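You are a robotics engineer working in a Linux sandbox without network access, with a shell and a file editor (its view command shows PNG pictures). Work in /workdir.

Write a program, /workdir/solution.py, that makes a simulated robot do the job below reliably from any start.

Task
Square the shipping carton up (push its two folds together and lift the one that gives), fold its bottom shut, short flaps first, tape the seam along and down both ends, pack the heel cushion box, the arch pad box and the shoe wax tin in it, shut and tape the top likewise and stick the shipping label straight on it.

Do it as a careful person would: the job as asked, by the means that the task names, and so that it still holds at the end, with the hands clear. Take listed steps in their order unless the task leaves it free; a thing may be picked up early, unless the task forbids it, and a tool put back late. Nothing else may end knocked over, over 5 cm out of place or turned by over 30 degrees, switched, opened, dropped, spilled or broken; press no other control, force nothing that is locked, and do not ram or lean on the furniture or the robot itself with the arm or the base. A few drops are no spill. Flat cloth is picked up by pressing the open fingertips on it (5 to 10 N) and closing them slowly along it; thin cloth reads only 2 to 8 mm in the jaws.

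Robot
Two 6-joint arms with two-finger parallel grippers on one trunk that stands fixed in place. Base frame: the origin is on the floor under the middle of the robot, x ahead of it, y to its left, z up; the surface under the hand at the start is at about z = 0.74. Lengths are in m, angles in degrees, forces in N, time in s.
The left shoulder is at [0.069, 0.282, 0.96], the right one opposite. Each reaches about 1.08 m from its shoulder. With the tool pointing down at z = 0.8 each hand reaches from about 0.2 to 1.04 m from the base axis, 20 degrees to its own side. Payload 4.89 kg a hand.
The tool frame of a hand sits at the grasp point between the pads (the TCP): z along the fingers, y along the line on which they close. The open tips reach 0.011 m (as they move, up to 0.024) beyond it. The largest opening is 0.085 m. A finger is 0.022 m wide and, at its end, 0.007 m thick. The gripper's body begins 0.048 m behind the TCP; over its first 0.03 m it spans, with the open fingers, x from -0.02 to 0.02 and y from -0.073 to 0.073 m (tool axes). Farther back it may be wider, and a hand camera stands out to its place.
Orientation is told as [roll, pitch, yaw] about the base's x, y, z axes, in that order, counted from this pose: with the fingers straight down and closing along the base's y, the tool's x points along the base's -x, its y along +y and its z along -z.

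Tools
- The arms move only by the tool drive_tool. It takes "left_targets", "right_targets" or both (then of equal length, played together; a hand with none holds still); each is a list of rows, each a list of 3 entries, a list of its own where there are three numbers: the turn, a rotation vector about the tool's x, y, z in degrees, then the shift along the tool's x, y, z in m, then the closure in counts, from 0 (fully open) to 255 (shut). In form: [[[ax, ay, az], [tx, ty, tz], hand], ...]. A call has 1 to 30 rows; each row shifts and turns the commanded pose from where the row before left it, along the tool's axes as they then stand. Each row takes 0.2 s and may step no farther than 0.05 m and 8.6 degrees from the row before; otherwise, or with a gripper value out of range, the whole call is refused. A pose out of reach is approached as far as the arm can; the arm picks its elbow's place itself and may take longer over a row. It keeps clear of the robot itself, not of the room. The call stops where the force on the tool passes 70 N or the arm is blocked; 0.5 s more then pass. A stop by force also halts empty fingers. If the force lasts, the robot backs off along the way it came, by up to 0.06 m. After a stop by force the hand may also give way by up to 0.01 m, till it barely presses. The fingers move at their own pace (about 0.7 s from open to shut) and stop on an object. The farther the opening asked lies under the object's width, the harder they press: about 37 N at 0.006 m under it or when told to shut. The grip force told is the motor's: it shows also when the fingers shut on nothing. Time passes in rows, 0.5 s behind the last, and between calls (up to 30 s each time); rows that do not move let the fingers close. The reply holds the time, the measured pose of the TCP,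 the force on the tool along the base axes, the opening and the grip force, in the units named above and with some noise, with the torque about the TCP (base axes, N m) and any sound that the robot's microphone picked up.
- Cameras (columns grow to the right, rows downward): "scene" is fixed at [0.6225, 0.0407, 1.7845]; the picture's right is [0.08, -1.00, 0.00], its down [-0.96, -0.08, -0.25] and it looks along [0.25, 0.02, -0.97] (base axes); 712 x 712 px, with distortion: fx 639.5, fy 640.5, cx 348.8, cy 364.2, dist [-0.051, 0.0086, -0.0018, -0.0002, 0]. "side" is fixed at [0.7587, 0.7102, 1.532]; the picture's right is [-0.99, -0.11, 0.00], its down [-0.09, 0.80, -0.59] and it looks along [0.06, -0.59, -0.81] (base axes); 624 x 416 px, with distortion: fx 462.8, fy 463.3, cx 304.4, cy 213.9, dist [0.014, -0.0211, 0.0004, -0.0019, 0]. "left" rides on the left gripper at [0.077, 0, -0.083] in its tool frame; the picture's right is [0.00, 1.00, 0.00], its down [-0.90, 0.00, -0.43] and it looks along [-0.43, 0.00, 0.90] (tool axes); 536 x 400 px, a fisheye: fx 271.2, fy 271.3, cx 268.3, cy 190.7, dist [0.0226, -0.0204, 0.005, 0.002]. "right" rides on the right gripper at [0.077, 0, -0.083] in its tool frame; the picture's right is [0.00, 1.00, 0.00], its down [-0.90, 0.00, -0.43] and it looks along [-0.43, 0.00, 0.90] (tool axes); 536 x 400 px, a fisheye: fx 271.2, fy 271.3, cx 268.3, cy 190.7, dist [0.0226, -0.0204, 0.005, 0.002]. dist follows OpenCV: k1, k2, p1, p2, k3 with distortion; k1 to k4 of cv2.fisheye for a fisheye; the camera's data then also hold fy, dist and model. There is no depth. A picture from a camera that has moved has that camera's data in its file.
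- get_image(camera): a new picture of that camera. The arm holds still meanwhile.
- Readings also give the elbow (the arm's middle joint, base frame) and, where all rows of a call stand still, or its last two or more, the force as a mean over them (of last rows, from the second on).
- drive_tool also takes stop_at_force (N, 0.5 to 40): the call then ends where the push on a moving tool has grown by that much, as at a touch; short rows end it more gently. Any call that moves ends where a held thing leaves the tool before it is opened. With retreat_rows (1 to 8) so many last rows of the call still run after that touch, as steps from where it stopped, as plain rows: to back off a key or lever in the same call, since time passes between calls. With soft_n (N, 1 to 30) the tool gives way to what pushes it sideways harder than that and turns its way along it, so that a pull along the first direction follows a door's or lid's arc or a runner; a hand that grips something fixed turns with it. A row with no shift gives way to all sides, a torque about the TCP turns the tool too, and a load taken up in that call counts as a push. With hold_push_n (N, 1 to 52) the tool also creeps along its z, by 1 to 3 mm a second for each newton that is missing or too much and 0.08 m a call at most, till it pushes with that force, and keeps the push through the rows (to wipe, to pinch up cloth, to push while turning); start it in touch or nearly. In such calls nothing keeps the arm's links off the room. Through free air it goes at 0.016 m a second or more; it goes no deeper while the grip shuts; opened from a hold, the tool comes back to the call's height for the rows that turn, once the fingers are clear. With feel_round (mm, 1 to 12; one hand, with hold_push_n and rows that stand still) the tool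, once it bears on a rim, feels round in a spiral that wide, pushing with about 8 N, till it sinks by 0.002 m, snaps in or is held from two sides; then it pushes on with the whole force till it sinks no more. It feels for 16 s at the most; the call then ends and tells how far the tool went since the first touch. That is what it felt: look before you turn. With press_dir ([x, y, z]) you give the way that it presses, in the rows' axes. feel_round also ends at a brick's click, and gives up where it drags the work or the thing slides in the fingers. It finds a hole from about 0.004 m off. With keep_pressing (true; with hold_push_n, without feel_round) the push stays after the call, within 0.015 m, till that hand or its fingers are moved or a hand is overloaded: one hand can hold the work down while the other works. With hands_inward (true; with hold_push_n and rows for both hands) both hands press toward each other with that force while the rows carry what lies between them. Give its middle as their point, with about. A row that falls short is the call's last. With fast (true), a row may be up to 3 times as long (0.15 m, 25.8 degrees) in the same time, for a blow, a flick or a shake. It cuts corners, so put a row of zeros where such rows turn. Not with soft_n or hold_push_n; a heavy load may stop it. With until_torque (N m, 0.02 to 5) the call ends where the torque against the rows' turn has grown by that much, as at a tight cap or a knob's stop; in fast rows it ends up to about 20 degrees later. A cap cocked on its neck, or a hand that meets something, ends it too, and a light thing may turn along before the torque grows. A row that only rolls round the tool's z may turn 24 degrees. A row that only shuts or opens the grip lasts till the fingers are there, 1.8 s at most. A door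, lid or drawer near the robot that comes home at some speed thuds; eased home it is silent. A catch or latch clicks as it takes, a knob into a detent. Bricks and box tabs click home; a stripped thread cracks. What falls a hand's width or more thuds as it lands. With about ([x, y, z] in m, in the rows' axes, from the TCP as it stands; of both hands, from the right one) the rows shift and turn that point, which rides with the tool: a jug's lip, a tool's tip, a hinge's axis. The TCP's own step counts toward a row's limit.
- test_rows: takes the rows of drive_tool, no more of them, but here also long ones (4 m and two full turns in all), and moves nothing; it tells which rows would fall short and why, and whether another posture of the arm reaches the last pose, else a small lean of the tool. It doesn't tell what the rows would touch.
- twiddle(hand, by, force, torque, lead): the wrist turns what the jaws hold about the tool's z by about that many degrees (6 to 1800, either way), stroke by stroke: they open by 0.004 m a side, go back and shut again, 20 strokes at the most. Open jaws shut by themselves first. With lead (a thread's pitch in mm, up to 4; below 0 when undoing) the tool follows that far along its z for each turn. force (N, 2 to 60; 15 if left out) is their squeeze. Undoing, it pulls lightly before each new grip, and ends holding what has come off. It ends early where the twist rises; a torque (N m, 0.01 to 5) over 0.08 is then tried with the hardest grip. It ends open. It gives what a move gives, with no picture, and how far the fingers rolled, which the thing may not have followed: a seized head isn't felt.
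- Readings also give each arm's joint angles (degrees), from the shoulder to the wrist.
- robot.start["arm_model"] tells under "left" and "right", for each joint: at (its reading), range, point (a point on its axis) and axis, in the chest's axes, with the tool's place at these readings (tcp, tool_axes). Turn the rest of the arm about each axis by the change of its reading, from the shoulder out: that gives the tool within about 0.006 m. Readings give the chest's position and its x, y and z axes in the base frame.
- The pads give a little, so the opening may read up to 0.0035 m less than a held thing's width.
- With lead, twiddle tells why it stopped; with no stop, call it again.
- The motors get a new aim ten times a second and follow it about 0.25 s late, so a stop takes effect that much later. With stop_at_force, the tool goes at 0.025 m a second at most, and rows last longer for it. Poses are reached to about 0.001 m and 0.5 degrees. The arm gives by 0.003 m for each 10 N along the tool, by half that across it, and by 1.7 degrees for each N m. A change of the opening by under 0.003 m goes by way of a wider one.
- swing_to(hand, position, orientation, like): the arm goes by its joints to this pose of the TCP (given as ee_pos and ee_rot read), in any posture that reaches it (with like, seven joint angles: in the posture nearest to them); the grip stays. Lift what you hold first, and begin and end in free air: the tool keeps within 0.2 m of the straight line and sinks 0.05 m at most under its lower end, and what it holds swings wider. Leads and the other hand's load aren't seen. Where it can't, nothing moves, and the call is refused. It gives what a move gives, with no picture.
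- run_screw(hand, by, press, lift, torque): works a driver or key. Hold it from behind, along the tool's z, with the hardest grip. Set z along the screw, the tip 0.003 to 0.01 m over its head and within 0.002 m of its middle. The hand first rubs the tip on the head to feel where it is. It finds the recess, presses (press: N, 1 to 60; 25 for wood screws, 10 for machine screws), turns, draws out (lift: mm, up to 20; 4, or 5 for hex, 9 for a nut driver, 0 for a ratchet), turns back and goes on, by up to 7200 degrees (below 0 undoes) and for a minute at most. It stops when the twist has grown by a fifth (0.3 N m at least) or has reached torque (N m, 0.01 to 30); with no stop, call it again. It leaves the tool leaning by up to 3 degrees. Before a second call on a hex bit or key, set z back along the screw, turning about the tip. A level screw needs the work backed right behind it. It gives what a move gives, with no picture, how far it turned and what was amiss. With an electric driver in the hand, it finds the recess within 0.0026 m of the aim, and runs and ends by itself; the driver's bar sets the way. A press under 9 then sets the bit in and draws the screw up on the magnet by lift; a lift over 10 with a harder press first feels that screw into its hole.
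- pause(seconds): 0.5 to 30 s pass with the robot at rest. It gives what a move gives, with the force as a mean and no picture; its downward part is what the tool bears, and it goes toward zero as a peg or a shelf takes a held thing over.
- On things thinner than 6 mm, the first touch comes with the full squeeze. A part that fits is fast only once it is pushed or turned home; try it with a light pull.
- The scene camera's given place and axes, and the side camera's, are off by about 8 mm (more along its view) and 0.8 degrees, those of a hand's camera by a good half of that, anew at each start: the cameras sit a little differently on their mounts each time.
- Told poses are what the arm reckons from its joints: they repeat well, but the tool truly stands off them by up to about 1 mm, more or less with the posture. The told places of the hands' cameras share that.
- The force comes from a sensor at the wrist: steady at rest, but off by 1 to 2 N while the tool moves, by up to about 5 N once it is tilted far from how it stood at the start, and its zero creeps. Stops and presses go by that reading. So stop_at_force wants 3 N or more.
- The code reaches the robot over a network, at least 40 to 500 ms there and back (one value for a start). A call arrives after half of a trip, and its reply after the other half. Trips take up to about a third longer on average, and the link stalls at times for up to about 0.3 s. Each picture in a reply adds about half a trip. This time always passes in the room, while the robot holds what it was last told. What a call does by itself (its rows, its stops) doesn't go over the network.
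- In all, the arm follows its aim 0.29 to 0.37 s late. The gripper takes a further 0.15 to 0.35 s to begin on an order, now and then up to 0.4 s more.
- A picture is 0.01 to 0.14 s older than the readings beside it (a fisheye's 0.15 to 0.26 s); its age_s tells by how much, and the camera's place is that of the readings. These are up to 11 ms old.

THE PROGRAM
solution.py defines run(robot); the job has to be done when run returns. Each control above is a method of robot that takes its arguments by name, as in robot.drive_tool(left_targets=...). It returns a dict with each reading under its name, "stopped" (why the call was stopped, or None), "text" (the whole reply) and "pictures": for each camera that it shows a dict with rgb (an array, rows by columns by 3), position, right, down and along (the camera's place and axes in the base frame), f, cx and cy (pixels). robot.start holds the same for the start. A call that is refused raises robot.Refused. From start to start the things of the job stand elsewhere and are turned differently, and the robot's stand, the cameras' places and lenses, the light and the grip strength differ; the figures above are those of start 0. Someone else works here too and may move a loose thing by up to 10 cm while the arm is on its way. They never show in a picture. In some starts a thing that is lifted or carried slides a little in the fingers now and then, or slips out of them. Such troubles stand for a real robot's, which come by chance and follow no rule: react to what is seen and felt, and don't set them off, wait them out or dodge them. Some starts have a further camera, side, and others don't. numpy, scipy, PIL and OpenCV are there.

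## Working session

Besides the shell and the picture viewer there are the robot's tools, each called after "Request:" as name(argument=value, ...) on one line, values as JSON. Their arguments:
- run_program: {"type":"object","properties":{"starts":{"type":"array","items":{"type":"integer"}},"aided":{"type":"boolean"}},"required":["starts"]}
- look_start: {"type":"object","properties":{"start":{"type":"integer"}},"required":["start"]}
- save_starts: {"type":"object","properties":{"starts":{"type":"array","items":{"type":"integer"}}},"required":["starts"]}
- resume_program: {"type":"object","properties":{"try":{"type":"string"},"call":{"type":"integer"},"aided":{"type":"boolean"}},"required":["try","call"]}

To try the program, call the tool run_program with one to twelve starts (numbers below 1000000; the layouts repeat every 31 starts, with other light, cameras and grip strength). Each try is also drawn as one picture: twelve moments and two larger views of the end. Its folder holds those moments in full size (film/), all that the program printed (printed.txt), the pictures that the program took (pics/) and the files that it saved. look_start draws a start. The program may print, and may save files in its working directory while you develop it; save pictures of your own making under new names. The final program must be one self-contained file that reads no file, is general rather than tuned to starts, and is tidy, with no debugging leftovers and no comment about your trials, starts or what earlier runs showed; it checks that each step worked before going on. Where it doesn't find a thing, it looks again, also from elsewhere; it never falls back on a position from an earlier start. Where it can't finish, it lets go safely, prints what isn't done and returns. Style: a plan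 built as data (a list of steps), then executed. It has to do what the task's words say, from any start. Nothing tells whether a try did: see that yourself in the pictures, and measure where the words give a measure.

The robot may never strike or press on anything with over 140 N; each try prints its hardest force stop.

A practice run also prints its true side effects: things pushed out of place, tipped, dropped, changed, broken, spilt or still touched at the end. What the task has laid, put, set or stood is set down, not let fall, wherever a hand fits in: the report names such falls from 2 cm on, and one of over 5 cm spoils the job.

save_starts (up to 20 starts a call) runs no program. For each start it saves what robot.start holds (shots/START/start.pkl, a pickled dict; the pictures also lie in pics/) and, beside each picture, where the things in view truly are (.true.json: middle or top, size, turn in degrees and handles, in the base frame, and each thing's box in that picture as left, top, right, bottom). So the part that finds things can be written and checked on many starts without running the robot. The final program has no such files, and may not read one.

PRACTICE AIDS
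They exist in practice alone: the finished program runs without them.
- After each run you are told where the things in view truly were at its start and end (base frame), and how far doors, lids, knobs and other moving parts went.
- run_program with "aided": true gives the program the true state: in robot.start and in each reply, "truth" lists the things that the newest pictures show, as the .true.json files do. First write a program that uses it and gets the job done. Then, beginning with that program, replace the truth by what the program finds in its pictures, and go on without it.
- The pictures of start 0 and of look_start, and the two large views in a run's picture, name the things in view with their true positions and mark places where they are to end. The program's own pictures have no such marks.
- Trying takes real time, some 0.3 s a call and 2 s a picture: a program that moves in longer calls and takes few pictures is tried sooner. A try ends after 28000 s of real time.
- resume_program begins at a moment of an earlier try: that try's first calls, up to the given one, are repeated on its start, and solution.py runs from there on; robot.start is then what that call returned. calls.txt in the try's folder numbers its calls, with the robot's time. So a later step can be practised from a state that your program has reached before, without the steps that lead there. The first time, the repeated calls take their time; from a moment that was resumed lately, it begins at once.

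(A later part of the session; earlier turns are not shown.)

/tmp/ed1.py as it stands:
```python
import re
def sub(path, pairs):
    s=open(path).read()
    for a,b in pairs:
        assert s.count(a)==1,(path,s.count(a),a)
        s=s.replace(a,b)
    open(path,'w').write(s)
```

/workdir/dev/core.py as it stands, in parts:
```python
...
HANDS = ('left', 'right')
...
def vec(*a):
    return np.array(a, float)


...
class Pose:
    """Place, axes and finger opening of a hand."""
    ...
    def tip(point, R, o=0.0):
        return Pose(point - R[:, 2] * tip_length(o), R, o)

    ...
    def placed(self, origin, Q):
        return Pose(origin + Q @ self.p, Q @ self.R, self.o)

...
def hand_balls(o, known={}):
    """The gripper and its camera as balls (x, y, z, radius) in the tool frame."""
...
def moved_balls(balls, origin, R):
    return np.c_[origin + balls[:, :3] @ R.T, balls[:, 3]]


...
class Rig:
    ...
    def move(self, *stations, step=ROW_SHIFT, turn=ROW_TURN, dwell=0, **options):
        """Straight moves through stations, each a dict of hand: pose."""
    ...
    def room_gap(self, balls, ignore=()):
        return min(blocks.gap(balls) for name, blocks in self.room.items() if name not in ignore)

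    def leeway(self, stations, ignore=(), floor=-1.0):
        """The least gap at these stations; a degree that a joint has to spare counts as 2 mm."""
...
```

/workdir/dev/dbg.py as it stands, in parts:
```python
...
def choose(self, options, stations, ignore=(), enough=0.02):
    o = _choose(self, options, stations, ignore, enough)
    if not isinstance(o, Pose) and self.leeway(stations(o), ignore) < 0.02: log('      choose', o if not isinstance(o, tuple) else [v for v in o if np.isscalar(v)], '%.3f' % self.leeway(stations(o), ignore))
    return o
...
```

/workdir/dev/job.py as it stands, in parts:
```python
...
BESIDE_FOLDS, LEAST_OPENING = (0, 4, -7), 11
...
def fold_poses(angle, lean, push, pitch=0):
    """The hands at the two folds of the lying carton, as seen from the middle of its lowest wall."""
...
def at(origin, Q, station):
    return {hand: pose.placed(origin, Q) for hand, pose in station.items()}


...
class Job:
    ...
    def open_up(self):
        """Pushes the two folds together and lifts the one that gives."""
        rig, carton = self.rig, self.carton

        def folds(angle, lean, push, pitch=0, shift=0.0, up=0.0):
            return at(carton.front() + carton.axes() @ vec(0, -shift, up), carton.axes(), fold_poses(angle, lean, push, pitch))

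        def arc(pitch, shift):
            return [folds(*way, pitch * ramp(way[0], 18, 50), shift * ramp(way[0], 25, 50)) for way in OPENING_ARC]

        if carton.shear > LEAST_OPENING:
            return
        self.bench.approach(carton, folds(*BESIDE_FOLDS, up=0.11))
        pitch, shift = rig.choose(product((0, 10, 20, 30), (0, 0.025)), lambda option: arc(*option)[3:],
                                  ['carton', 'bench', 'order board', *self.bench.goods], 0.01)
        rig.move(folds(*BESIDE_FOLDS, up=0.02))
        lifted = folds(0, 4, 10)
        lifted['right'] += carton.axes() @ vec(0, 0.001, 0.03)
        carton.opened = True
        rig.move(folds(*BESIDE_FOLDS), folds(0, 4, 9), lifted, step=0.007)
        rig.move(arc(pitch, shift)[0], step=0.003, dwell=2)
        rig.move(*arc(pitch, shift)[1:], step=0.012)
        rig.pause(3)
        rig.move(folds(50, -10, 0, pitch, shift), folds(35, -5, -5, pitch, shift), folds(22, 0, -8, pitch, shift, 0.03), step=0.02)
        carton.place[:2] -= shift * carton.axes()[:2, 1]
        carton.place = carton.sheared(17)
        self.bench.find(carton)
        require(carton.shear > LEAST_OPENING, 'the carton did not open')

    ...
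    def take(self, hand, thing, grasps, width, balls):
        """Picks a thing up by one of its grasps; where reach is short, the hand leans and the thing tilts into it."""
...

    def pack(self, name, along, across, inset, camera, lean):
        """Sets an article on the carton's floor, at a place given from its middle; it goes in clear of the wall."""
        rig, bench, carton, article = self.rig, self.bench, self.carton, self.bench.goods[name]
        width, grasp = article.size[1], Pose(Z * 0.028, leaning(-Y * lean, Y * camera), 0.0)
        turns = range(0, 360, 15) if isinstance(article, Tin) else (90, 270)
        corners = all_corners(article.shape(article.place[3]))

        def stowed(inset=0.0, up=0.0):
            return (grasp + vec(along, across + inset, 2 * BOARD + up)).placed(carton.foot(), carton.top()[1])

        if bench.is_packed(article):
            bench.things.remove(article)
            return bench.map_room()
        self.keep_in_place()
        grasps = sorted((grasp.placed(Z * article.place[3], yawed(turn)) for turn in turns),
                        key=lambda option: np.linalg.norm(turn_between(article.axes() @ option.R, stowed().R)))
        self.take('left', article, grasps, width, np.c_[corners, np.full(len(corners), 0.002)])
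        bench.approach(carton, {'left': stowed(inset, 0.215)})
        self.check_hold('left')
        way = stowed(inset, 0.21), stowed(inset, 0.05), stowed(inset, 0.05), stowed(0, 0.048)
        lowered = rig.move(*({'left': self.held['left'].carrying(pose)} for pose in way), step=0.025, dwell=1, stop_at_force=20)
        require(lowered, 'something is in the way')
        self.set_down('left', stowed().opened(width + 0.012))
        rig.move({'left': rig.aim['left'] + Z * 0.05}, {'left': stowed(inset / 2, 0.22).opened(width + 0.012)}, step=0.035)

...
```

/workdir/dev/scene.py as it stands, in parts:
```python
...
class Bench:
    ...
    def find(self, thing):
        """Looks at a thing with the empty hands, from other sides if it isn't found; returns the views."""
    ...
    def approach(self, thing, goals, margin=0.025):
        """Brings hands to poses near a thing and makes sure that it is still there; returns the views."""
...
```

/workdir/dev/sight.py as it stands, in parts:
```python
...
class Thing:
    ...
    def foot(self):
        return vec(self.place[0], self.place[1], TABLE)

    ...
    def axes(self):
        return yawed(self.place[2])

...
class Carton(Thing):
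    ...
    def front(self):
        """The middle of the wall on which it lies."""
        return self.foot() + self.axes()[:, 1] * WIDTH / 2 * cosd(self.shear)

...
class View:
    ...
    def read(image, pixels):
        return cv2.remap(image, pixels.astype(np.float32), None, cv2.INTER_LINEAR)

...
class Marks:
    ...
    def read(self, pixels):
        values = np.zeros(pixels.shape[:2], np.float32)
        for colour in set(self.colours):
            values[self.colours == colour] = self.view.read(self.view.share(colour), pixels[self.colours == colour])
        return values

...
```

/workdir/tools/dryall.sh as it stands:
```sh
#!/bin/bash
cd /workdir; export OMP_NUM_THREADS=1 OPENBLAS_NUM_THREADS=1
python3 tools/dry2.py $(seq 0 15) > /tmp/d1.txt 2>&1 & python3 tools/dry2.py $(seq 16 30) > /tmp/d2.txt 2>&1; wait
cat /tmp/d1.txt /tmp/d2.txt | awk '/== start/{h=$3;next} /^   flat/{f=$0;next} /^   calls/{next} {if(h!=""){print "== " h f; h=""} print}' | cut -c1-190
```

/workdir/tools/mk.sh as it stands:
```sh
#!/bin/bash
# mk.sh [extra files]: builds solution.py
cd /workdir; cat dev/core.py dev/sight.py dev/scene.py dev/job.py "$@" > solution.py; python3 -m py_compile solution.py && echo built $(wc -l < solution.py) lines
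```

Request:
run_program(starts=[27,18,19,11], aided=true)

```text
start 27: the program ran to its end; ended at 157 s after 72 calls; force stops 0; side effects: none; picture: runs/035_start27/film.png
truly, at the start (base frame, m): shipping carton middle [0.837, 0.052, 0.742], turned -87.0 degrees; heel cushion box middle [0.879, 0.239, 0.767], turned 4.0 degrees; shipping carton inside top [0.793, 0.049, 0.833], turned -87.0 degrees; arch pad box middle [0.873, 0.319, 0.764], turned 4.0 degrees; shoe wax tin middle [0.867, 0.398, 0.761], turned 4.0 degrees; shipping label middle [0.724, -0.323, 0.815], turned -77.0 degrees; label feeder middle [0.738, -0.319, 0.777], turned -77.0 degrees; shipping carton back bottom flap middle [0.75, -0.133, 0.752], turned to 0.0 degrees (shut 90.0, open 0.0); shipping carton back wall middle [0.846, -0.128, 0.752], turned to 178.0 degrees (shut 90.0, open 0.0); shipping carton back top flap middle [0.942, -0.124, 0.752], turned to 0.0 degrees (shut 90.0, open 0.0); shipping carton front bottom flap middle [0.741, 0.047, 0.742], turned to 0.0 degrees (shut 90.0, open 0.0); shipping carton left bottom flap middle [0.744, 0.067, 0.749], turned to 0.0 degrees (shut 90.0, open 0.0); red tape gun middle [0.948, -0.397, 0.769], turned 89.0 degrees; shipping carton left wall middle [0.837, 0.072, 0.749], turned to 2.0 degrees (shut 90.0, open 0.0); order board middle [0.873, 0.317, 0.744], turned 4.0 degrees; shipping carton front top flap middle [0.934, 0.056, 0.742], turned to 0.0 degrees (shut 90.0, open 0.0)
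truly, at the end (base frame, m): shipping carton middle [0.643, -0.021, 0.877], turned -90.0 degrees; heel cushion box middle [0.879, 0.255, 0.767], turned -4.0 degrees; shipping carton inside top [0.733, -0.021, 0.924], turned -90.0 degrees; arch pad box middle [0.873, 0.319, 0.764], turned 4.0 degrees; shoe wax tin middle [0.867, 0.398, 0.761], turned 4.0 degrees; shipping label middle [0.724, -0.323, 0.815], turned -77.0 degrees; shipping carton front bottom flap middle [0.641, -0.021, 0.974], turned to 0.1 degrees (shut 90.0, open 0.0); shipping carton right bottom flap middle [0.732, -0.132, 0.972], turned to -0.0 degrees (shut 90.0, open 0.0); shipping carton left bottom flap middle [0.733, 0.091, 0.972], turned to -0.0 degrees (shut 90.0, open 0.0); shipping carton back bottom flap middle [0.824, -0.02, 0.978], turned to -0.0 degrees (shut 90.0, open 0.0); shipping carton right wall middle [0.734, -0.132, 0.879], turned to 90.1 degrees (shut 90.0, open 0.0); shipping carton left wall middle [0.735, 0.091, 0.879], turned to 90.1 degrees (shut 90.0, open 0.0); shipping carton back wall middle [0.826, -0.02, 0.881], turned to 89.9 degrees (shut 90.0, open 0.0); shipping carton right top flap middle [0.736, -0.132, 0.787], turned to -0.0 degrees (shut 90.0, open 0.0); shipping carton front top flap middle [0.645, -0.021, 0.781], turned to 0.2 degrees (shut 90.0, open 0.0); shipping carton left top flap middle [0.737, 0.09, 0.787], turned to 1.3 degrees (shut 90.0, open 0.0)
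truly, parts that move: shipping carton back bottom flap turns from 90 (shut) to 0 (open) degrees: 0 at the start, 0 to 0 on the way, -0 at the end; shipping carton back wall turns from 90 (shut) to 0 (open) degrees: 178 at the start, 48.3 to 178 on the way, 89.9 at the end; shipping carton back top flap turns from 90 (shut) to 0 (open) degrees: 0 at the start, -0.2 to 1.2 on the way, 1.2 at the end; shipping carton front bottom flap turns from 90 (shut) to 0 (open) degrees: 0 at the start, -0.9 to 0.1 on the way, 0.1 at the end; shipping carton left bottom flap turns from 90 (shut) to 0 (open) degrees: 0 at the start, 0 to 0 on the way, -0 at the end; shipping carton left wall turns from 90 (shut) to 0 (open) degrees: 2 at the start, 2 to 131.7 on the way, 90.1 at the end; shipping carton front top flap turns from 90 (shut) to 0 (open) degrees: 0 at the start, 0 to 0.4 on the way, 0.2 at the end; shipping carton left top flap turns from 90 (shut) to 0 (open) degrees: 0 at the start, 0 to 1.3 on the way, 1.3 at the end
The carton is packed, taped and labelled.

start 18: the program ran to its end; ended at 140 s after 73 calls; force stops 0; side effects: none; picture: runs/035_start18/film.png
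truly, at the start (base frame, m): shipping carton middle [0.815, 0.251, 0.742], turned -78.0 degrees; heel cushion box middle [0.926, 0.434, 0.767], turned -6.0 degrees; shipping carton inside top [0.771, 0.241, 0.833], turned -78.0 degrees; arch pad box middle [0.935, 0.514, 0.764], turned -6.0 degrees; shoe wax tin middle [0.944, 0.592, 0.761], turned -6.0 degrees; shipping label middle [0.712, -0.153, 0.815], turned -79.0 degrees; label feeder middle [0.726, -0.15, 0.777], turned -79.0 degrees; shipping carton back bottom flap middle [0.759, 0.055, 0.752], turned to 0.0 degrees (shut 90.0, open 0.0); shipping carton right bottom flap middle [0.767, 0.036, 0.745], turned to -0.0 degrees (shut 90.0, open 0.0); shipping carton front bottom flap middle [0.721, 0.23, 0.742], turned to 0.0 degrees (shut 90.0, open 0.0); shipping carton back wall middle [0.853, 0.075, 0.752], turned to 178.0 degrees (shut 90.0, open 0.0); shipping carton left bottom flap middle [0.72, 0.251, 0.749], turned to 0.0 degrees (shut 90.0, open 0.0)
truly, at the end (base frame, m): shipping carton middle [0.644, 0.146, 0.881], turned -89.0 degrees; heel cushion box middle [0.926, 0.434, 0.767], turned -6.0 degrees; shipping carton inside top [0.736, 0.147, 0.926], turned -89.0 degrees; arch pad box middle [0.935, 0.514, 0.764], turned -6.0 degrees; shoe wax tin middle [0.944, 0.592, 0.761], turned -6.0 degrees; shipping label middle [0.712, -0.153, 0.815], turned -79.0 degrees; shipping carton front bottom flap middle [0.644, 0.146, 0.978], turned to 0.0 degrees (shut 90.0, open 0.0); shipping carton right bottom flap middle [0.738, 0.033, 0.974], turned to -0.0 degrees (shut 90.0, open 0.0); shipping carton left bottom flap middle [0.735, 0.256, 0.974], turned to 0.2 degrees (shut 90.0, open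 0.0); shipping carton back bottom flap middle [0.828, 0.144, 0.978], turned to 0.3 degrees (shut 90.0, open 0.0); shipping carton right wall middle [0.738, 0.033, 0.881], turned to 88.5 degrees (shut 90.0, open 0.0); shipping carton left wall middle [0.735, 0.257, 0.881], turned to 88.5 degrees (shut 90.0, open 0.0); shipping carton back wall middle [0.828, 0.144, 0.881], turned to 91.5 degrees (shut 90.0, open 0.0); shipping carton right top flap middle [0.738, 0.033, 0.789], turned to -0.0 degrees (shut 90.0, open 0.0); shipping carton front top flap middle [0.645, 0.146, 0.785], turned to 0.4 degrees (shut 90.0, open 0.0); shipping carton left top flap middle [0.735, 0.257, 0.789], turned to -0.0 degrees (shut 90.0, open 0.0)
truly, parts that move: shipping carton back bottom flap turns from 90 (shut) to 0 (open) degrees: 0 at the start, 0 to 0.3 on the way, 0.3 at the end; shipping carton right bottom flap turns from 90 (shut) to 0 (open) degrees: -0 at the start, -0.1 to -0 on the way, -0 at the end; shipping carton front bottom flap turns from 90 (shut) to 0 (open) degrees: 0 at the start, 0 to 0.1 on the way, 0 at the end; shipping carton back wall turns from 90 (shut) to 0 (open) degrees: 178 at the start, 49.1 to 178 on the way, 91.5 at the end; shipping carton left bottom flap turns from 90 (shut) to 0 (open) degrees: 0 at the start, 0 to 0.3 on the way, 0.2 at the end; shipping carton left wall turns from 90 (shut) to 0 (open) degrees: 2 at the start, 2 to 130.9 on the way, 88.5 at the end; shipping carton left top flap turns from 90 (shut) to 0 (open) degrees: 0 at the start, 0 to 0 on the way, -0 at the end; shipping carton front top flap turns from 90 (shut) to 0 (open) degrees: 0 at the start, 0 to 0.4 on the way, 0.4 at the end
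The carton is packed, taped and labelled.

start 19: the program ran to its end; ended at 283 s after 146 calls; force stops 0; side effects: none; picture: runs/035_start19/film.png
truly, at the start (base frame, m): shipping carton middle [0.828, 0.108, 0.742], turned -74.0 degrees; heel cushion box middle [0.725, 0.427, 0.767], turned 178.0 degrees; shipping carton inside top [0.785, 0.096, 0.833], turned -74.0 degrees; arch pad box middle [0.722, 0.347, 0.764], turned 178.0 degrees; shoe wax tin middle [0.719, 0.268, 0.761], turned 178.0 degrees; shipping label middle [0.689, -0.277, 0.815], turned -63.0 degrees; label feeder middle [0.702, -0.27, 0.777], turned -63.0 degrees; shipping carton back bottom flap middle [0.784, -0.091, 0.752], turned to 0.0 degrees (shut 90.0, open 0.0); shipping carton right bottom flap middle [0.793, -0.109, 0.745], turned to -0.0 degrees (shut 90.0, open 0.0); order board middle [0.722, 0.349, 0.744], turned 178.0 degrees; red tape gun middle [0.88, -0.346, 0.769], turned 87.0 degrees; shipping carton back wall middle [0.877, -0.065, 0.752], turned to 178.0 degrees (shut 90.0, open 0.0); shipping carton front bottom flap middle [0.735, 0.082, 0.742], turned to 0.0 degrees (shut 90.0, open 0.0); shipping carton left bottom flap middle [0.734, 0.103, 0.749], turned to 0.0 degrees (shut 90.0, open 0.0)
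truly, at the end (base frame, m): shipping carton middle [0.643, 0.026, 0.881], turned -90.0 degrees; heel cushion box middle [0.723, 0.429, 0.767], turned 179.0 degrees; shipping carton inside top [0.734, 0.025, 0.926], turned -90.0 degrees; arch pad box middle [0.722, 0.35, 0.764], turned 180.0 degrees; shoe wax tin middle [0.721, 0.271, 0.761], turned 180.0 degrees; shipping label middle [0.689, -0.277, 0.815], turned -63.0 degrees; shipping carton front bottom flap middle [0.643, 0.026, 0.978], turned to 0.0 degrees (shut 90.0, open 0.0); shipping carton right bottom flap middle [0.734, -0.086, 0.974], turned to 0.0 degrees (shut 90.0, open 0.0); shipping carton back bottom flap middle [0.826, 0.026, 0.978], turned to 0.0 degrees (shut 90.0, open 0.0); shipping carton left bottom flap middle [0.735, 0.138, 0.974], turned to 0.1 degrees (shut 90.0, open 0.0); shipping carton right wall middle [0.734, -0.086, 0.881], turned to 90.3 degrees (shut 90.0, open 0.0); shipping carton back wall middle [0.826, 0.026, 0.881], turned to 89.7 degrees (shut 90.0, open 0.0); shipping carton left wall middle [0.735, 0.138, 0.881], turned to 90.3 degrees (shut 90.0, open 0.0); shipping carton right top flap middle [0.734, -0.086, 0.789], turned to 0.0 degrees (shut 90.0, open 0.0); shipping carton front top flap middle [0.643, 0.026, 0.785], turned to 0.2 degrees (shut 90.0, open 0.0); shipping carton back top flap middle [0.826, 0.026, 0.785], turned to -0.0 degrees (shut 90.0, open 0.0)
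truly, parts that move: shipping carton back bottom flap turns from 90 (shut) to 0 (open) degrees: 0 at the start, 0 to 0 on the way, 0 at the end; shipping carton right bottom flap turns from 90 (shut) to 0 (open) degrees: -0 at the start, -0 to -0 on the way, 0 at the end; shipping carton back wall turns from 90 (shut) to 0 (open) degrees: 178 at the start, 48.7 to 178 on the way, 89.7 at the end; shipping carton front bottom flap turns from 90 (shut) to 0 (open) degrees: 0 at the start, 0 to 0.1 on the way, 0 at the end; shipping carton left bottom flap turns from 90 (shut) to 0 (open) degrees: 0 at the start, 0 to 0.1 on the way, 0.1 at the end; shipping carton left wall turns from 90 (shut) to 0 (open) degrees: 2 at the start, 2 to 131.3 on the way, 90.3 at the end; shipping carton left top flap turns from 90 (shut) to 0 (open) degrees: 0 at the start, 0 to 0 on the way, 0 at the end; shipping carton front top flap turns from 90 (shut) to 0 (open) degrees: 0 at the start, 0 to 0.2 on the way, 0.2 at the end
Trouble while trying to push the folds together and lift one: the carton did not open.
Trouble while trying to push the folds together and lift one: the carton did not open.
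The carton is packed, taped and labelled.

start 11: the program ran to its end; ended at 144 s after 72 calls; force stops 0; side effects: none; picture: runs/035_start11/film.png
truly, at the start (base frame, m): shipping carton middle [0.807, 0.081, 0.742], turned -85.0 degrees; heel cushion box middle [0.841, 0.351, 0.767], turned -110.0 degrees; shipping carton inside top [0.762, 0.077, 0.833], turned -85.0 degrees; arch pad box middle [0.916, 0.323, 0.764], turned -110.0 degrees; shoe wax tin middle [0.991, 0.296, 0.761], turned -110.0 degrees; shipping label middle [0.784, -0.286, 0.815], turned -88.0 degrees; shipping carton back bottom flap middle [0.726, -0.106, 0.752], turned to 0.0 degrees (shut 90.0, open 0.0); shipping carton front bottom flap middle [0.711, 0.073, 0.742], turned to 0.0 degrees (shut 90.0, open 0.0); shipping carton back wall middle [0.822, -0.098, 0.752], turned to 178.0 degrees (shut 90.0, open 0.0); shipping carton left bottom flap middle [0.713, 0.093, 0.749], turned to 0.0 degrees (shut 90.0, open 0.0); label feeder middle [0.798, -0.285, 0.777], turned -88.0 degrees; shipping carton left wall middle [0.805, 0.101, 0.749], turned to 2.0 degrees (shut 90.0, open 0.0); shipping carton back top flap middle [0.918, -0.089, 0.752], turned to 0.0 degrees (shut 90.0, open 0.0)
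truly, at the end (base frame, m): shipping carton middle [0.642, 0.041, 0.877], turned -91.0 degrees; heel cushion box middle [0.841, 0.351, 0.767], turned -110.0 degrees; shipping carton inside top [0.732, 0.04, 0.924], turned -91.0 degrees; arch pad box middle [0.916, 0.323, 0.764], turned -110.0 degrees; shoe wax tin middle [0.991, 0.296, 0.761], turned -110.0 degrees; shipping label middle [0.784, -0.286, 0.815], turned -88.0 degrees; shipping carton front bottom flap middle [0.64, 0.041, 0.974], turned to 0.0 degrees (shut 90.0, open 0.0); shipping carton right bottom flap middle [0.73, -0.071, 0.972], turned to 0.0 degrees (shut 90.0, open 0.0); shipping carton left bottom flap middle [0.733, 0.152, 0.972], turned to -0.0 degrees (shut 90.0, open 0.0); shipping carton back bottom flap middle [0.823, 0.04, 0.978], turned to -0.0 degrees (shut 90.0, open 0.0); shipping carton right wall middle [0.732, -0.071, 0.879], turned to 90.4 degrees (shut 90.0, open 0.0); shipping carton left wall middle [0.735, 0.152, 0.879], turned to 90.4 degrees (shut 90.0, open 0.0); shipping carton back wall middle [0.825, 0.04, 0.881], turned to 89.6 degrees (shut 90.0, open 0.0); shipping carton right top flap middle [0.734, -0.071, 0.787], turned to 0.0 degrees (shut 90.0, open 0.0); shipping carton front top flap middle [0.643, 0.041, 0.781], turned to -0.7 degrees (shut 90.0, open 0.0); shipping carton left top flap middle [0.737, 0.152, 0.787], turned to -0.0 degrees (shut 90.0, open 0.0)
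truly, parts that move: shipping carton back bottom flap turns from 90 (shut) to 0 (open) degrees: 0 at the start, 0 to 0 on the way, -0 at the end; shipping carton front bottom flap turns from 90 (shut) to 0 (open) degrees: 0 at the start, -0.2 to 0.1 on the way, 0 at the end; shipping carton back wall turns from 90 (shut) to 0 (open) degrees: 178 at the start, 48.5 to 178 on the way, 89.6 at the end; shipping carton left bottom flap turns from 90 (shut) to 0 (open) degrees: 0 at the start, 0 to 0 on the way, -0 at the end; shipping carton left wall turns from 90 (shut) to 0 (open) degrees: 2 at the start, 2 to 131.5 on the way, 90.4 at the end; shipping carton back top flap turns from 90 (shut) to 0 (open) degrees: 0 at the start, 0 to 1.3 on the way, 1.3 at the end; shipping carton left top flap turns from 90 (shut) to 0 (open) degrees: 0 at the start, 0 to 0 on the way, -0 at the end; shipping carton front top flap turns from 90 (shut) to 0 (open) degrees: 0 at the start, -0.7 to 0.1 on the way, -0.7 at the end
The carton is packed, taped and labelled.
```

```bash
cd /workdir; for s in 27 18 19 11; do grep -A13 "== step 3 " runs/035_start$s/log.txt | grep "loc#" | cut -c1-70; done; awk '/== step 1 /,/== step 3 /' runs/035_start19/log.txt | grep -v "/tr" | cut -c1-170
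```

```text
   loc#12 carton 769.5 -1.4 0.1 17.6 0.0 0.0 0.0 | sh 0.71 fm 120 n 46
   loc#13 carton 769.4 74.7 0.6 83.3 0.0 0.0 0.0 | sh 0.84 fm 137 n 50
   loc#14 heel cush 879.2 255.9 -3.8 9.0 | sh 0.81 fm 28 n 98 fits 1 c
   loc#10 carton 755.6 156.3 -1.2 17.4 0.0 0.0 0.0 | sh 0.75 fm 111 n 
   loc#11 carton 756.8 231.3 -0.4 81.9 0.0 0.0 0.0 | sh 0.90 fm 168 n 
   loc#12 carton 757.1 231.7 -0.4 81.9 0.0 0.0 0.0 | sh 0.88 fm 92 n 3
   loc#20 carton 810.2 16.3 -0.3 17.5 0.0 0.0 0.0 | sh 0.65 fm 75 n 40
   loc#21 carton 810.8 92.9 0.1 82.5 0.0 0.0 0.0 | sh 0.91 fm 132 n 45
   loc#12 carton 758.2 38.3 -8.3 17.6 0.0 0.0 0.0 | sh 0.70 fm 93 n 47
   loc#13 carton 768.5 113.4 -7.7 83.1 0.0 0.0 0.0 | sh 0.87 fm 123 n 
   loc#14 carton 769.2 112.7 -7.3 83.1 0.0 0.0 0.0 | sh 0.77 fm 69 n 3
== step 1 make room at the folds of the carton after call 13 rss 205
   loc#6 carton 853.0 21.4 15.5 1.8 0.0 0.0 0.0 | sh 1.00 fm 96 n 322 fits 1 cpu 0.1
 19  32.0 make_room:1287[2] |l 812 166 785 F-0.1 0.6 0.0 o52.4 |r 893 -123 785 F0.4 -0.1 0.8 o52.4
 20  36.0 make_room:1288[16] |l 812 165 770 F2.2 6.7 11.8 o53.6 |r 812 -135 772 F3.9 4.4 13.3 o54.0
 21  37.3 make_room:1289[3] |l 809 164 791 F-0.1 0.4 0.7 o52.4 |r 810 -138 790 F-0.8 0.1 0.0 o52.0 STOP in row 3 (left hand): the held thing left the tool; 
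 22  38.5 make_room:1289[2] |l 809 163 860 F0.0 0.5 -0.4 o52.4 |r 809 -137 861 F0.4 0.1 -0.4 o52.0
   SYNC right -1.4 0.6 0.1 -0.1 -0.3 -0.2
   loc#7 carton 813.7 14.3 0.3 1.8 0.0 0.0 0.0 | sh 0.99 fm 168 n 522 fits 1 cpu 0.2
== step 2 push the folds together and lift one after call 27 rss 244
   SYNC right -0.0 -1.7 0.8 -0.1 -0.3 0.0
   loc#8 carton 814.0 13.8 0.3 1.8 0.0 0.0 0.0 | sh 0.99 fm 120 n 330 fits 1 cpu 0.1
 33  55.4 open_up:1309[2] |l 813 229 783 F0.1 0.8 0.1 o52.4 |r 816 -203 783 F0.5 0.2 1.0 o52.4
 34  58.2 open_up:1313[10] |l 813 227 768 F-1.7 12.1 14.4 o53.6 |r 814 -195 793 F0.6 0.1 -0.1 o52.4
 35  60.4 open_up:1314[7] |l 814 215 767 F0.0 6.2 12.1 o53.2 |r 815 -183 789 F0.9 0.0 0.3 o52.4
 36  64.4 open_up:1315[16] |l 814 221 767 F0.6 -4.7 9.8 o53.2 |r 814 -88 922 F-0.4 0.3 -0.9 o52.0
 37  68.1 open_up:1316[0] |l 814 221 767 F0.4 -4.1 10.5 o53.2 |r 814 -88 923 F-0.2 0.3 -1.0 o52.4
 38  70.5 open_up:1317[8] |l 813 228 777 F-0.1 -0.3 0.6 o52.4 |r 815 -179 857 F0.4 -0.3 0.0 o52.0 STOP in row 8 (left hand): the held thing left the tool; 
 39  71.5 open_up:1317[1] |l 812 231 791 F0.0 0.4 -0.2 o52.4 |r 816 -188 856 F0.3 0.3 0.1 o52.4
   SYNC right 0.2 1.7 0.5 -0.1 0.2 -0.1
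   loc#9 carton 814.7 22.0 0.5 2.0 0.0 0.0 0.0 | sh 1.00 fm 171 n 527 fits 8 cpu 1.3
FAILURE the carton did not open [('open_up', 1321), ('require', 1958), ('require', 26)]
PRINT Trouble while trying to push the folds together and lift one: the carton did not open.
   loc#10 carton 814.8 22.4 0.5 2.0 0.0 0.0 0.0 | sh 0.99 fm 187 n 573 fits 8 cpu 1.3 | err -0.2 0.4 -0.3 0.0 0.0 0.0 lw=2 z742 tilt0
== step 1 make room at the folds of the carton after call 50 rss 244
   loc#11 carton 815.1 21.6 0.5 2.0 0.0 0.0 0.0 | sh 1.00 fm 83 n 307 fits 1 cpu 0.2 | err 0.1 -0.4 -0.3 0.0 0.0 0.0 lw=2 z742 tilt0
 56  98.3 make_room:1287[2] |l 814 173 786 F0.5 0.0 1.0 o52.4 |r 817 -129 786 F0.5 0.3 0.7 o52.4
 57 101.1 make_room:1288[10] |l 812 167 770 F2.0 8.0 12.0 o53.6 |r 812 -134 772 F2.1 4.1 14.1 o54.0
 58 102.3 make_room:1289[3] |l 810 166 788 F0.4 1.1 -1.6 o52.4 |r 812 -138 789 F0.1 -1.0 -0.6 o52.4 STOP in row 3 (left hand): the held thing left the tool; 
 59 103.6 make_room:1289[2] |l 809 162 862 F0.7 0.7 -0.3 o52.4 |r 809 -136 862 F-0.1 0.5 -0.4 o52.4
   SYNC left -1.7 -1.4 2.1 -0.1 -0.1 0.4
   SYNC right -2.4 1.0 2.7 0.3 -0.0 -0.1
   loc#12 carton 810.8 14.8 -0.2 2.1 0.0 0.0 0.0 | sh 0.99 fm 175 n 559 fits 8 cpu 1.4 | err -0.2 -0.2 -0.2 0.1 0.0 0.0 lw=2 z742 tilt0
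== step 2 push the folds together and lift one after call 64 rss 244
   loc#13 carton 811.2 14.2 -0.1 2.1 0.0 0.0 0.0 | sh 0.99 fm 120 n 322 fits 1 cpu 0.1 | err 0.2 -0.8 -0.1 0.1 0.0 0.0 lw=2 z742 tilt0
 70 123.7 open_up:1309[2] |l 812 230 781 F0.6 0.4 -0.4 o52.4 |r 811 -204 782 F0.7 0.0 0.1 o52.4
 71 126.5 open_up:1313[10] |l 812 228 768 F-1.3 12.7 15.2 o53.6 |r 811 -195 793 F0.0 -0.1 0.3 o52.4
 72 128.7 open_up:1314[7] |l 812 216 767 F0.5 6.0 12.3 o53.6 |r 811 -183 788 F0.1 -0.2 0.6 o52.4
 73 132.7 open_up:1315[16] |l 813 221 767 F0.4 -8.4 11.6 o53.2 |r 810 -89 923 F-0.3 0.3 -0.2 o52.4
 74 136.4 open_up:1316[0] |l 813 222 767 F0.4 -7.3 11.7 o53.2 |r 810 -89 923 F-0.7 0.0 -0.4 o52.4
 75 138.8 open_up:1317[8] |l 812 231 776 F0.8 0.8 0.7 o52.4 |r 811 -179 858 F-0.1 -0.1 -0.6 o52.4 STOP in row 8 (left hand): the held thing left the tool; 
 76 139.8 open_up:1317[1] |l 811 230 792 F0.5 0.1 -0.1 o52.4 |r 810 -189 855 F0.1 0.1 -0.1 o52.4
   SYNC left -1.4 0.5 -0.1 0.1 -0.0 -0.1
   SYNC right -1.3 0.9 -0.0 -0.1 0.1 -0.2
   loc#14 carton 811.3 22.4 0.1 2.2 0.0 0.0 0.0 | sh 0.99 fm 188 n 571 fits 8 cpu 1.2 | err -0.2 0.4 -0.2 0.2 0.0 0.0 lw=2 z742 tilt0
FAILURE the carton did not open [('open_up', 1321), ('require', 1958), ('require', 26)]
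PRINT Trouble while trying to push the folds together and lift one: the carton did not open.
   loc#15 carton 811.3 22.2 0.1 2.2 0.0 0.0 0.0 | sh 1.00 fm 170 n 520 fits 8 cpu 1.3 | err -0.2 0.2 -0.2 0.2 0.0 0.0 z742 tilt0
== step 1 make room at the folds of the carton after call 87 rss 244
   loc#16 carton 811.6 22.0 0.1 2.2 0.0 0.0 0.0 | sh 0.99 fm 82 n 306 fits 1 cpu 0.2 | err 0.1 -0.0 -0.1 0.2 0.0 0.0 lw=2 z742 tilt0
 93 168.4 make_room:1287[2] |l 812 172 785 F0.8 0.6 0.1 o52.4 |r 813 -128 785 F-0.5 -0.4 -0.1 o52.4
 94 171.4 make_room:1288[11] |l 812 162 771 F1.1 8.4 11.7 o53.2 |r 812 -137 772 F0.2 5.7 13.9 o53.6
 95 172.7 make_room:1289[3] |l 811 159 793 F0.0 -0.4 0.6 o52.4 |r 810 -140 792 F-1.5 -0.7 0.6 o52.4 STOP in row 3 (left hand): the held thing left the tool; 
 96 173.9 make_room:1289[2] |l 809 160 858 F0.6 0.6 -0.3 o52.4 |r 810 -140 860 F0.3 -0.1 -0.8 o52.4
   loc#17 carton 810.1 10.7 -0.2 2.2 0.0 0.0 0.0 | sh 1.00 fm 152 n 500 fits 8 cpu 1.3 | err 0.1 -0.3 -0.2 0.2 0.0 0.0 lw=2 z742 tilt0
== step 2 push the folds together and lift one after call 101 rss 244
   loc#18 carton 810.5 10.5 -0.2 2.2 0.0 0.0 0.0 | sh 0.99 fm 118 n 323 fits 1 cpu 0.2 | err 0.5 -0.5 -0.2 0.2 0.0 0.0 lw=2 z742 tilt0
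107 194.0 open_up:1309[2] |l 812 227 781 F0.7 0.7 1.1 o52.4 |r 810 -206 783 F0.2 0.6 0.5 o52.4
108 196.8 open_up:1313[10] |l 812 221 761 F0.7 5.1 3.1 o52.4 |r 810 -199 793 F0.2 -3.9 0.2 o52.4
109 199.0 open_up:1314[7] |l 812 221 761 F0.0 29.6 3.4 o52.4 |r 811 -198 790 F-1.3 -28.3 3.9 o52.4
110 203.0 open_up:1315[16] |l 812 223 761 F2.8 5.2 2.1 o52.4 |r 810 -92 925 F-0.3 -3.1 2.5 o52.4
111 206.7 open_up:1316[0] |l 812 223 761 F2.5 5.5 2.3 o52.4 |r 810 -92 925 F-0.2 -3.3 2.5 o52.4
112 209.1 open_up:1317[8] |l 812 227 790 F0.8 0.0 0.0 o52.4 |r 809 -192 855 F0.2 0.2 0.1 o52.4
   loc#19 carton 810.1 16.4 -0.3 17.5 0.0 0.0 0.0 | sh 0.98 fm 155 n 487 fits 8 cpu 1.3 | err 0.1 0.4 -0.3 0.3 0.0 0.0 lw=17 z742 tilt0
== step 3 set the carton square after call 117 rss 244
```

```bash
cd /workdir; for s in 27 11; do awk '/== step 1 /,/== step 3 /' runs/035_start$s/log.txt | grep -v "/tr\|SYNC" | cut -c1-130; done
```

```text
== step 1 make room at the folds of the carton after call 13 rss 205
   loc#6 carton 840.7 -38.3 2.5 2.0 0.0 0.0 0.0 | sh 0.93 fm 62 n 287 fits 1 cpu 0.1
 19  36.6 make_room:1287[2] |l 834 111 786 F0.1 -0.3 0.5 o52.4 |r 848 -188 785 F-0.1 0.3 0.4 o52.4
 20  40.8 make_room:1288[16] |l 767 142 770 F4.0 -2.3 10.1 o53.6 |r 769 -158 772 F5.9 -3.2 14.0 o54.5
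 21  42.3 make_room:1289[3] |l 765 144 785 F0.0 0.7 -1.8 o52.4 |r 766 -158 784 F0.6 -0.5 -1.0 o52.0 STOP in row 3 (right hand): th
 22  43.6 make_room:1289[2] |l 763 143 863 F-0.1 0.1 -0.9 o52.4 |r 763 -155 862 F-0.1 0.1 -0.3 o52.4
   loc#7 carton 769.3 -8.0 0.3 2.0 0.0 0.0 0.0 | sh 0.92 fm 212 n 573 fits 1 cpu 0.1
== step 2 push the folds together and lift one after call 27 rss 245
   loc#9 carton 769.3 -7.7 0.2 2.0 0.0 0.0 0.0 | sh 0.94 fm 144 n 344 fits 1 cpu 0.2
 33  63.6 open_up:1309[2] |l 767 210 781 F-0.3 -0.6 0.5 o52.4 |r 771 -224 783 F-0.1 0.6 0.3 o52.4
 34  66.6 open_up:1313[10] |l 767 204 762 F0.2 4.8 0.2 o52.4 |r 771 -218 793 F0.6 -3.5 -0.4 o52.0
 35  69.0 open_up:1314[7] |l 767 203 762 F-1.9 28.4 2.1 o52.4 |r 773 -216 791 F-1.0 -28.5 2.6 o52.4
 36  73.2 open_up:1315[16] |l 767 204 761 F-1.9 4.4 0.0 o52.0 |r 769 -111 924 F-0.8 -4.4 1.8 o52.4
 37  77.3 open_up:1316[0] |l 768 204 761 F-1.8 3.8 -0.4 o52.0 |r 769 -110 924 F-0.8 -4.2 2.0 o52.4
 38  80.0 open_up:1317[8] |l 767 209 792 F-0.1 0.7 -0.5 o52.4 |r 771 -210 855 F0.6 0.5 0.2 o52.4
   loc#10 carton 769.4 -2.1 0.3 17.6 0.0 0.0 0.0 | sh 0.88 fm 171 n 528 fits 8 cpu 1.4 | err -0.6 -0.1 -0.0 -0.0 0.0 0.0 lw=18 z74
   NOTFOUND#11 arch pad  873.3 320.6 6.7 9.0 | sh 0.45 fm 19 n 135 fits 4 cpu 0.4 | err 0.3 1.6 2.7
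== step 3 set the carton square after call 43 rss 245
== step 1 make room at the folds of the carton after call 13 rss 205
   loc#6 carton 813.5 -8.6 4.8 2.0 0.0 0.0 0.0 | sh 0.94 fm 77 n 288 fits 1 cpu 0.1
 19  32.7 make_room:1287[2] |l 801 141 785 F0.1 0.4 0.4 o52.5 |r 826 -158 785 F0.2 0.3 0.2 o52.5
 20  36.8 make_room:1288[16] |l 770 183 770 F4.0 -2.0 10.1 o53.8 |r 736 -116 772 F6.4 -3.4 13.9 o54.1
 21  38.1 make_room:1289[3] |l 769 185 792 F0.0 0.5 -0.8 o51.2 |r 732 -114 793 F1.5 0.6 -0.1 o51.5 STOP in row 3 (left hand): the 
 22  39.4 make_room:1289[2] |l 768 184 860 F-0.1 0.4 -0.3 o51.8 |r 731 -113 860 F0.6 1.0 0.0 o52.5
   loc#7 carton 757.4 32.4 -8.0 2.0 0.0 0.0 0.0 | sh 0.94 fm 201 n 547 fits 1 cpu 0.1
== step 2 push the folds together and lift one after call 27 rss 244
   loc#9 carton 757.6 32.4 -8.1 2.0 0.0 0.0 0.0 | sh 0.90 fm 126 n 373 fits 1 cpu 0.1
 33  56.9 open_up:1309[2] |l 787 246 782 F-0.1 -0.5 0.2 o51.8 |r 726 -182 783 F0.4 0.4 0.3 o52.5
 34  59.8 open_up:1313[10] |l 787 241 762 F0.7 7.2 -0.3 o51.8 |r 728 -176 792 F-0.8 -6.2 0.2 o52.5
 35  62.0 open_up:1314[7] |l 788 241 762 F4.5 31.3 -1.0 o51.8 |r 729 -174 790 F-5.7 -31.5 4.7 o52.5
 36  66.1 open_up:1315[16] |l 787 241 761 F0.3 3.7 -2.1 o51.8 |r 742 -70 924 F-0.1 -4.1 3.6 o52.5
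 37  69.8 open_up:1316[0] |l 787 241 761 F0.8 3.3 -1.5 o51.8 |r 742 -70 924 F0.1 -4.1 3.2 o52.5
 38  72.3 open_up:1317[8] |l 787 247 792 F-0.1 -0.3 -0.5 o51.8 |r 728 -168 855 F0.3 1.0 0.1 o52.5
   loc#10 carton 757.7 37.2 -8.0 17.6 0.0 0.0 0.0 | sh 0.90 fm 154 n 484 fits 8 cpu 1.4 | err -1.3 -0.3 0.0 0.0 0.0 0.0 lw=18 z742
== step 3 set the carton square after call 43 rss 244
```

```bash
cd /workdir; cat > /tmp/e.py <<'E'
exec(open('/tmp/ed1.py').read().split('\nsub(')[0])
sub('/workdir/dev/job.py',[
("""        rig, carton = self.rig, self.carton

        def folds(angle, lean, push, pitch=0, shift=0.0, up=0.0):
            return at(carton.front() + carton.axes() @ vec(0, -shift, up), carton.axes(), fold_poses(angle, lean, push, pitch))
""","""        rig, carton, along = self.rig, self.carton, dict.fromkeys(HANDS, 0.0)

        def folds(angle, lean, push, pitch=0, shift=0.0, up=0.0):
            poses = fold_poses(angle, lean, push, pitch)
            return at(carton.front(), carton.axes(), {h: poses[h] + vec(along[h], -shift, up) for h in HANDS})

        def room(hand, offset):
            pose = folds(*BESIDE_FOLDS)[hand] + carton.axes()[:, 0] * offset
            return min(rig.leeway([{hand: pose}], ['carton', 'bench']), 0.005)
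"""),
("""        self.bench.approach(carton, folds(*BESIDE_FOLDS, up=0.11))
""","""        along.update({h: max((0, 0.012, -0.012, 0.024, -0.024), key=lambda offset: room(h, offset)) for h in HANDS})
        self.bench.approach(carton, folds(*BESIDE_FOLDS, up=0.11))
"""),
("""    def pack(self, name,""","""    def ease_away(self, article, grasps):
        \"\"\"Slides an article, under the fingertips, away from a neighbour that leaves them no room beside it.\"\"\"
        rig, poses = self.rig, [grasp.placed(article.foot(), article.axes()) for grasp in grasps]

        def room(shift):
            hands = [moved_balls(hand_balls(article.size[1] + 0.01), pose.p + shift, pose.R) for pose in poses]
            return min(max(rig.room_gap(balls, [article.name, 'order board', 'bench']) for balls in hands), 0.005)

        def press(R, shift, up):
            return {'left': Pose.tip(article.foot() + shift + Z * (article.place[3] + article.size[2] + up), R)}

        if room(0) > 0:
            return
        shift = max((article.axes()[:, 1] * across for across in (0.01, -0.01, 0.015, -0.015, 0.021, -0.021)), key=room)
        R = rig.choose([pose.R for pose in poses], lambda R: [press(R, 0, up) for up in (0.02, 0.08)])
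        self.bench.approach(article, press(R, 0, 0.08))
        rig.move(press(R, 0, 0.008), press(R, 0, -0.003), step=0.012, dwell=1)
        rig.move(press(R, shift, -0.003), press(R, shift, 0.008), step=0.004)
        rig.move(press(R, shift, 0.08))
        article.place[:2] += shift[:2]
        self.bench.find(article)

    def pack(self, name,"""),
("""        self.take('left', article, grasps, width,""","""        self.ease_away(article, grasps)
        self.take('left', article, grasps, width,"""),
])
E
python3 /tmp/e.py; tools/mk.sh dev/dbg.py; tools/dryall.sh > /tmp/dry.txt; grep -v "r-tape gun': 0.0\|l-carton': -\?0.0}\|r-label feeder': 0.0004" /tmp/dry.txt | awk '/^==/{h=$0;next}{if(h!="")print h; h=""; print}'
```

```text
built 2033 lines
== 0   flat [  0.82    0.004 -17.   ] -> [array([ 0.765,  0.024, -7.   ])] work [0.735 0.025]
   !! put the gun back | put_back 1534 travel {'r-carton': 0.0005}
== 1   flat [0.788 0.03  0.   ] -> [] work [0.735 0.04 ]
   !! put the gun back | put_back 1534 travel {'r-carton': 0.0014}
== 2   flat [ 0.788 -0.02   0.   ] -> [] work [0.735 0.025]
   !! put the gun back | put_back 1534 travel {'r-carton': 0.0005}
== 3   flat [ 0.788 -0.07   0.   ] -> [] work [ 0.735 -0.07 ]
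      choose stick the label on [ 0. -8.  0.] 0.007
== 4   flat [ 0.788 -0.07   0.   ] -> [] work [ 0.735 -0.03 ]
   !! put the gun back | put_back 1534 travel {'r-carton': 0.0023}
== 5   flat [0.788 0.08  0.   ] -> [array([0.75 , 0.076, 0.   ])] work [0.735 0.045]
   !! put the gun back | put_back 1534 travel {'r-carton': 0.0014}
== 6   flat [ 0.788 -0.07   0.   ] -> [array([ 0.765, -0.074,  0.   ])] work [ 0.735 -0.07 ]
   !! put the gun back | put_back 1534 travel {'r-carton': 0.0011}
      choose stick the label on [ 0. -8.  0.] 0.007
== 7   flat [0.802 0.001 9.   ] -> [array([0.75 , 0.041, 0.   ])] work [0.735 0.04 ]
   !! put the gun back | put_back 1534 travel {'r-carton': 0.0014}
== 8   flat [ 0.837  0.033 16.   ] -> [array([0.75 , 0.041, 0.   ])] work [0.735 0.04 ]
   !! put the gun back | put_back 1534 travel {'r-carton': 0.0014}
== 9   flat [ 0.745 -0.094 -6.   ] -> [array([ 0.765, -0.058,  0.   ])] work [ 0.735 -0.06 ]
   !! put the gun back | put_back 1534 travel {'r-carton': 0.0023}
== 10   flat [ 0.76  -0.045  3.   ] -> [array([ 0.75 , -0.061,  0.   ])] work [ 0.735 -0.04 ]
   !! put the gun back | put_back 1534 travel {'r-carton': 0.0018}
   !! put the gun back | put_back 1534 travel {'r-carton': 0.0028}
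== 11   flat [ 0.815 -0.009  5.   ] -> [array([ 0.75 ,  0.039, -7.   ])] work [0.735 0.04 ]
   !! tape the bottom | take 1481  {'r-tape gun': -0.0004}
   !! tape the top | take 1481  {'r-tape gun': -0.0004}
   !! put the gun back | put_back 1534 travel {'r-carton': 0.0014}
== 12   flat [ 0.776 -0.01  17.   ] -> [array([ 0.75 , -0.022,  0.   ])] work [0.735 0.   ]
   !! put the gun back | put_back 1534 travel {'r-carton': 0.0018}
== 13   flat [ 0.832 -0.089  1.   ] -> [array([ 0.81 , -0.069,  7.   ])] work [ 0.735 -0.07 ]
      choose stick the label on [ 0. -8.  0.] 0.007
== 14   flat [0.838 0.08  0.   ] -> [array([0.75, 0.08, 0.  ])] work [0.735 0.045]
   !! put the gun back | put_back 1534 travel {'r-carton': 0.0014}
== 15   flat [0.788 0.08  0.   ] -> [] work [0.735 0.045]
   !! put the gun back | put_back 1534 travel {'r-carton': 0.0014}
== 16   flat [ 0.794 -0.089 27.   ] -> [array([ 0.75 , -0.053,  0.   ])] work [ 0.735 -0.03 ]
   !! put the gun back | put_back 1534 travel {'r-carton': 0.0024}
== 17   flat [ 0.792 -0.053 -1.   ] -> [array([ 0.75 , -0.025,  0.   ])] work [ 0.735 -0.01 ]
   !! put the gun back | put_back 1534 travel {'r-carton': 0.0029}
== 18   flat [ 0.834  0.162 12.   ] -> [array([0.75 , 0.182, 0.   ])] work [0.735 0.145]
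   !! put the gun back | put_back 1534 travel {'r-carton': -0.0098}
   !! put the gun back | put_back 1534 travel {'r-carton': -0.0098}
== 19   flat [ 0.853  0.022 16.   ] -> [array([0.81, 0.01, 0.  ])] work [0.735 0.025]
   !! put the gun back | put_back 1534 travel {'r-carton': 0.0005}
== 20   flat [ 0.813  0.038 -3.   ] -> [array([0.75 , 0.046, 0.   ])] work [0.735 0.04 ]
   !! put the gun back | put_back 1534 travel {'r-carton': 0.0014}
== 22   flat [  0.797   0.058 -27.   ] -> [array([0.75 , 0.066, 0.   ])] work [0.735 0.04 ]
   !! put the gun back | put_back 1534 travel {'r-carton': 0.0014}
== 23   flat [ 0.747  0.088 -7.   ] -> [] work [0.735 0.05 ]
   !! put the gun back | put_back 1534 travel {'r-carton': 0.0015}
== 24   flat [  0.814   0.172 -13.   ] -> [array([0.795, 0.216, 0.   ])] work [0.735 0.155]
   !! turn its top seam to the gun | carry 1390 travel {'r-carton': -0.0029}
   !! put the gun back | put_back 1534 travel {'r-carton': -0.0098}
== 25   flat [ 0.788 -0.02   0.   ] -> [] work [0.735 0.04 ]
   !! put the gun back | put_back 1534 travel {'r-carton': 0.0014}
== 26   flat [ 0.849 -0.011 23.   ] -> [array([0.75 , 0.041, 0.   ])] work [0.735 0.04 ]
   !! put the gun back | put_back 1534 travel {'r-carton': 0.0014}
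== 27   flat [ 0.843 -0.039  3.   ] -> [array([ 0.75 , -0.003,  0.   ])] work [ 0.735 -0.02 ]
   !! put the gun back | put_back 1534 travel {'r-carton': 0.0022}
== 28   flat [ 0.818  0.119 -2.   ] -> [array([0.81 , 0.147, 7.   ])] work [0.735 0.14 ]
   !! put the gun back | put_back 1534 travel {'r-carton': -0.0098}
   !! put the gun back | put_back 1534 travel {'r-carton': -0.0098}
== 29   flat [  0.812  -0.071 -40.   ] -> [array([ 0.75 , -0.003,  0.   ])] work [0.735 0.01 ]
   !! put the gun back | put_back 1534 travel {'r-carton': -0.0003}
```

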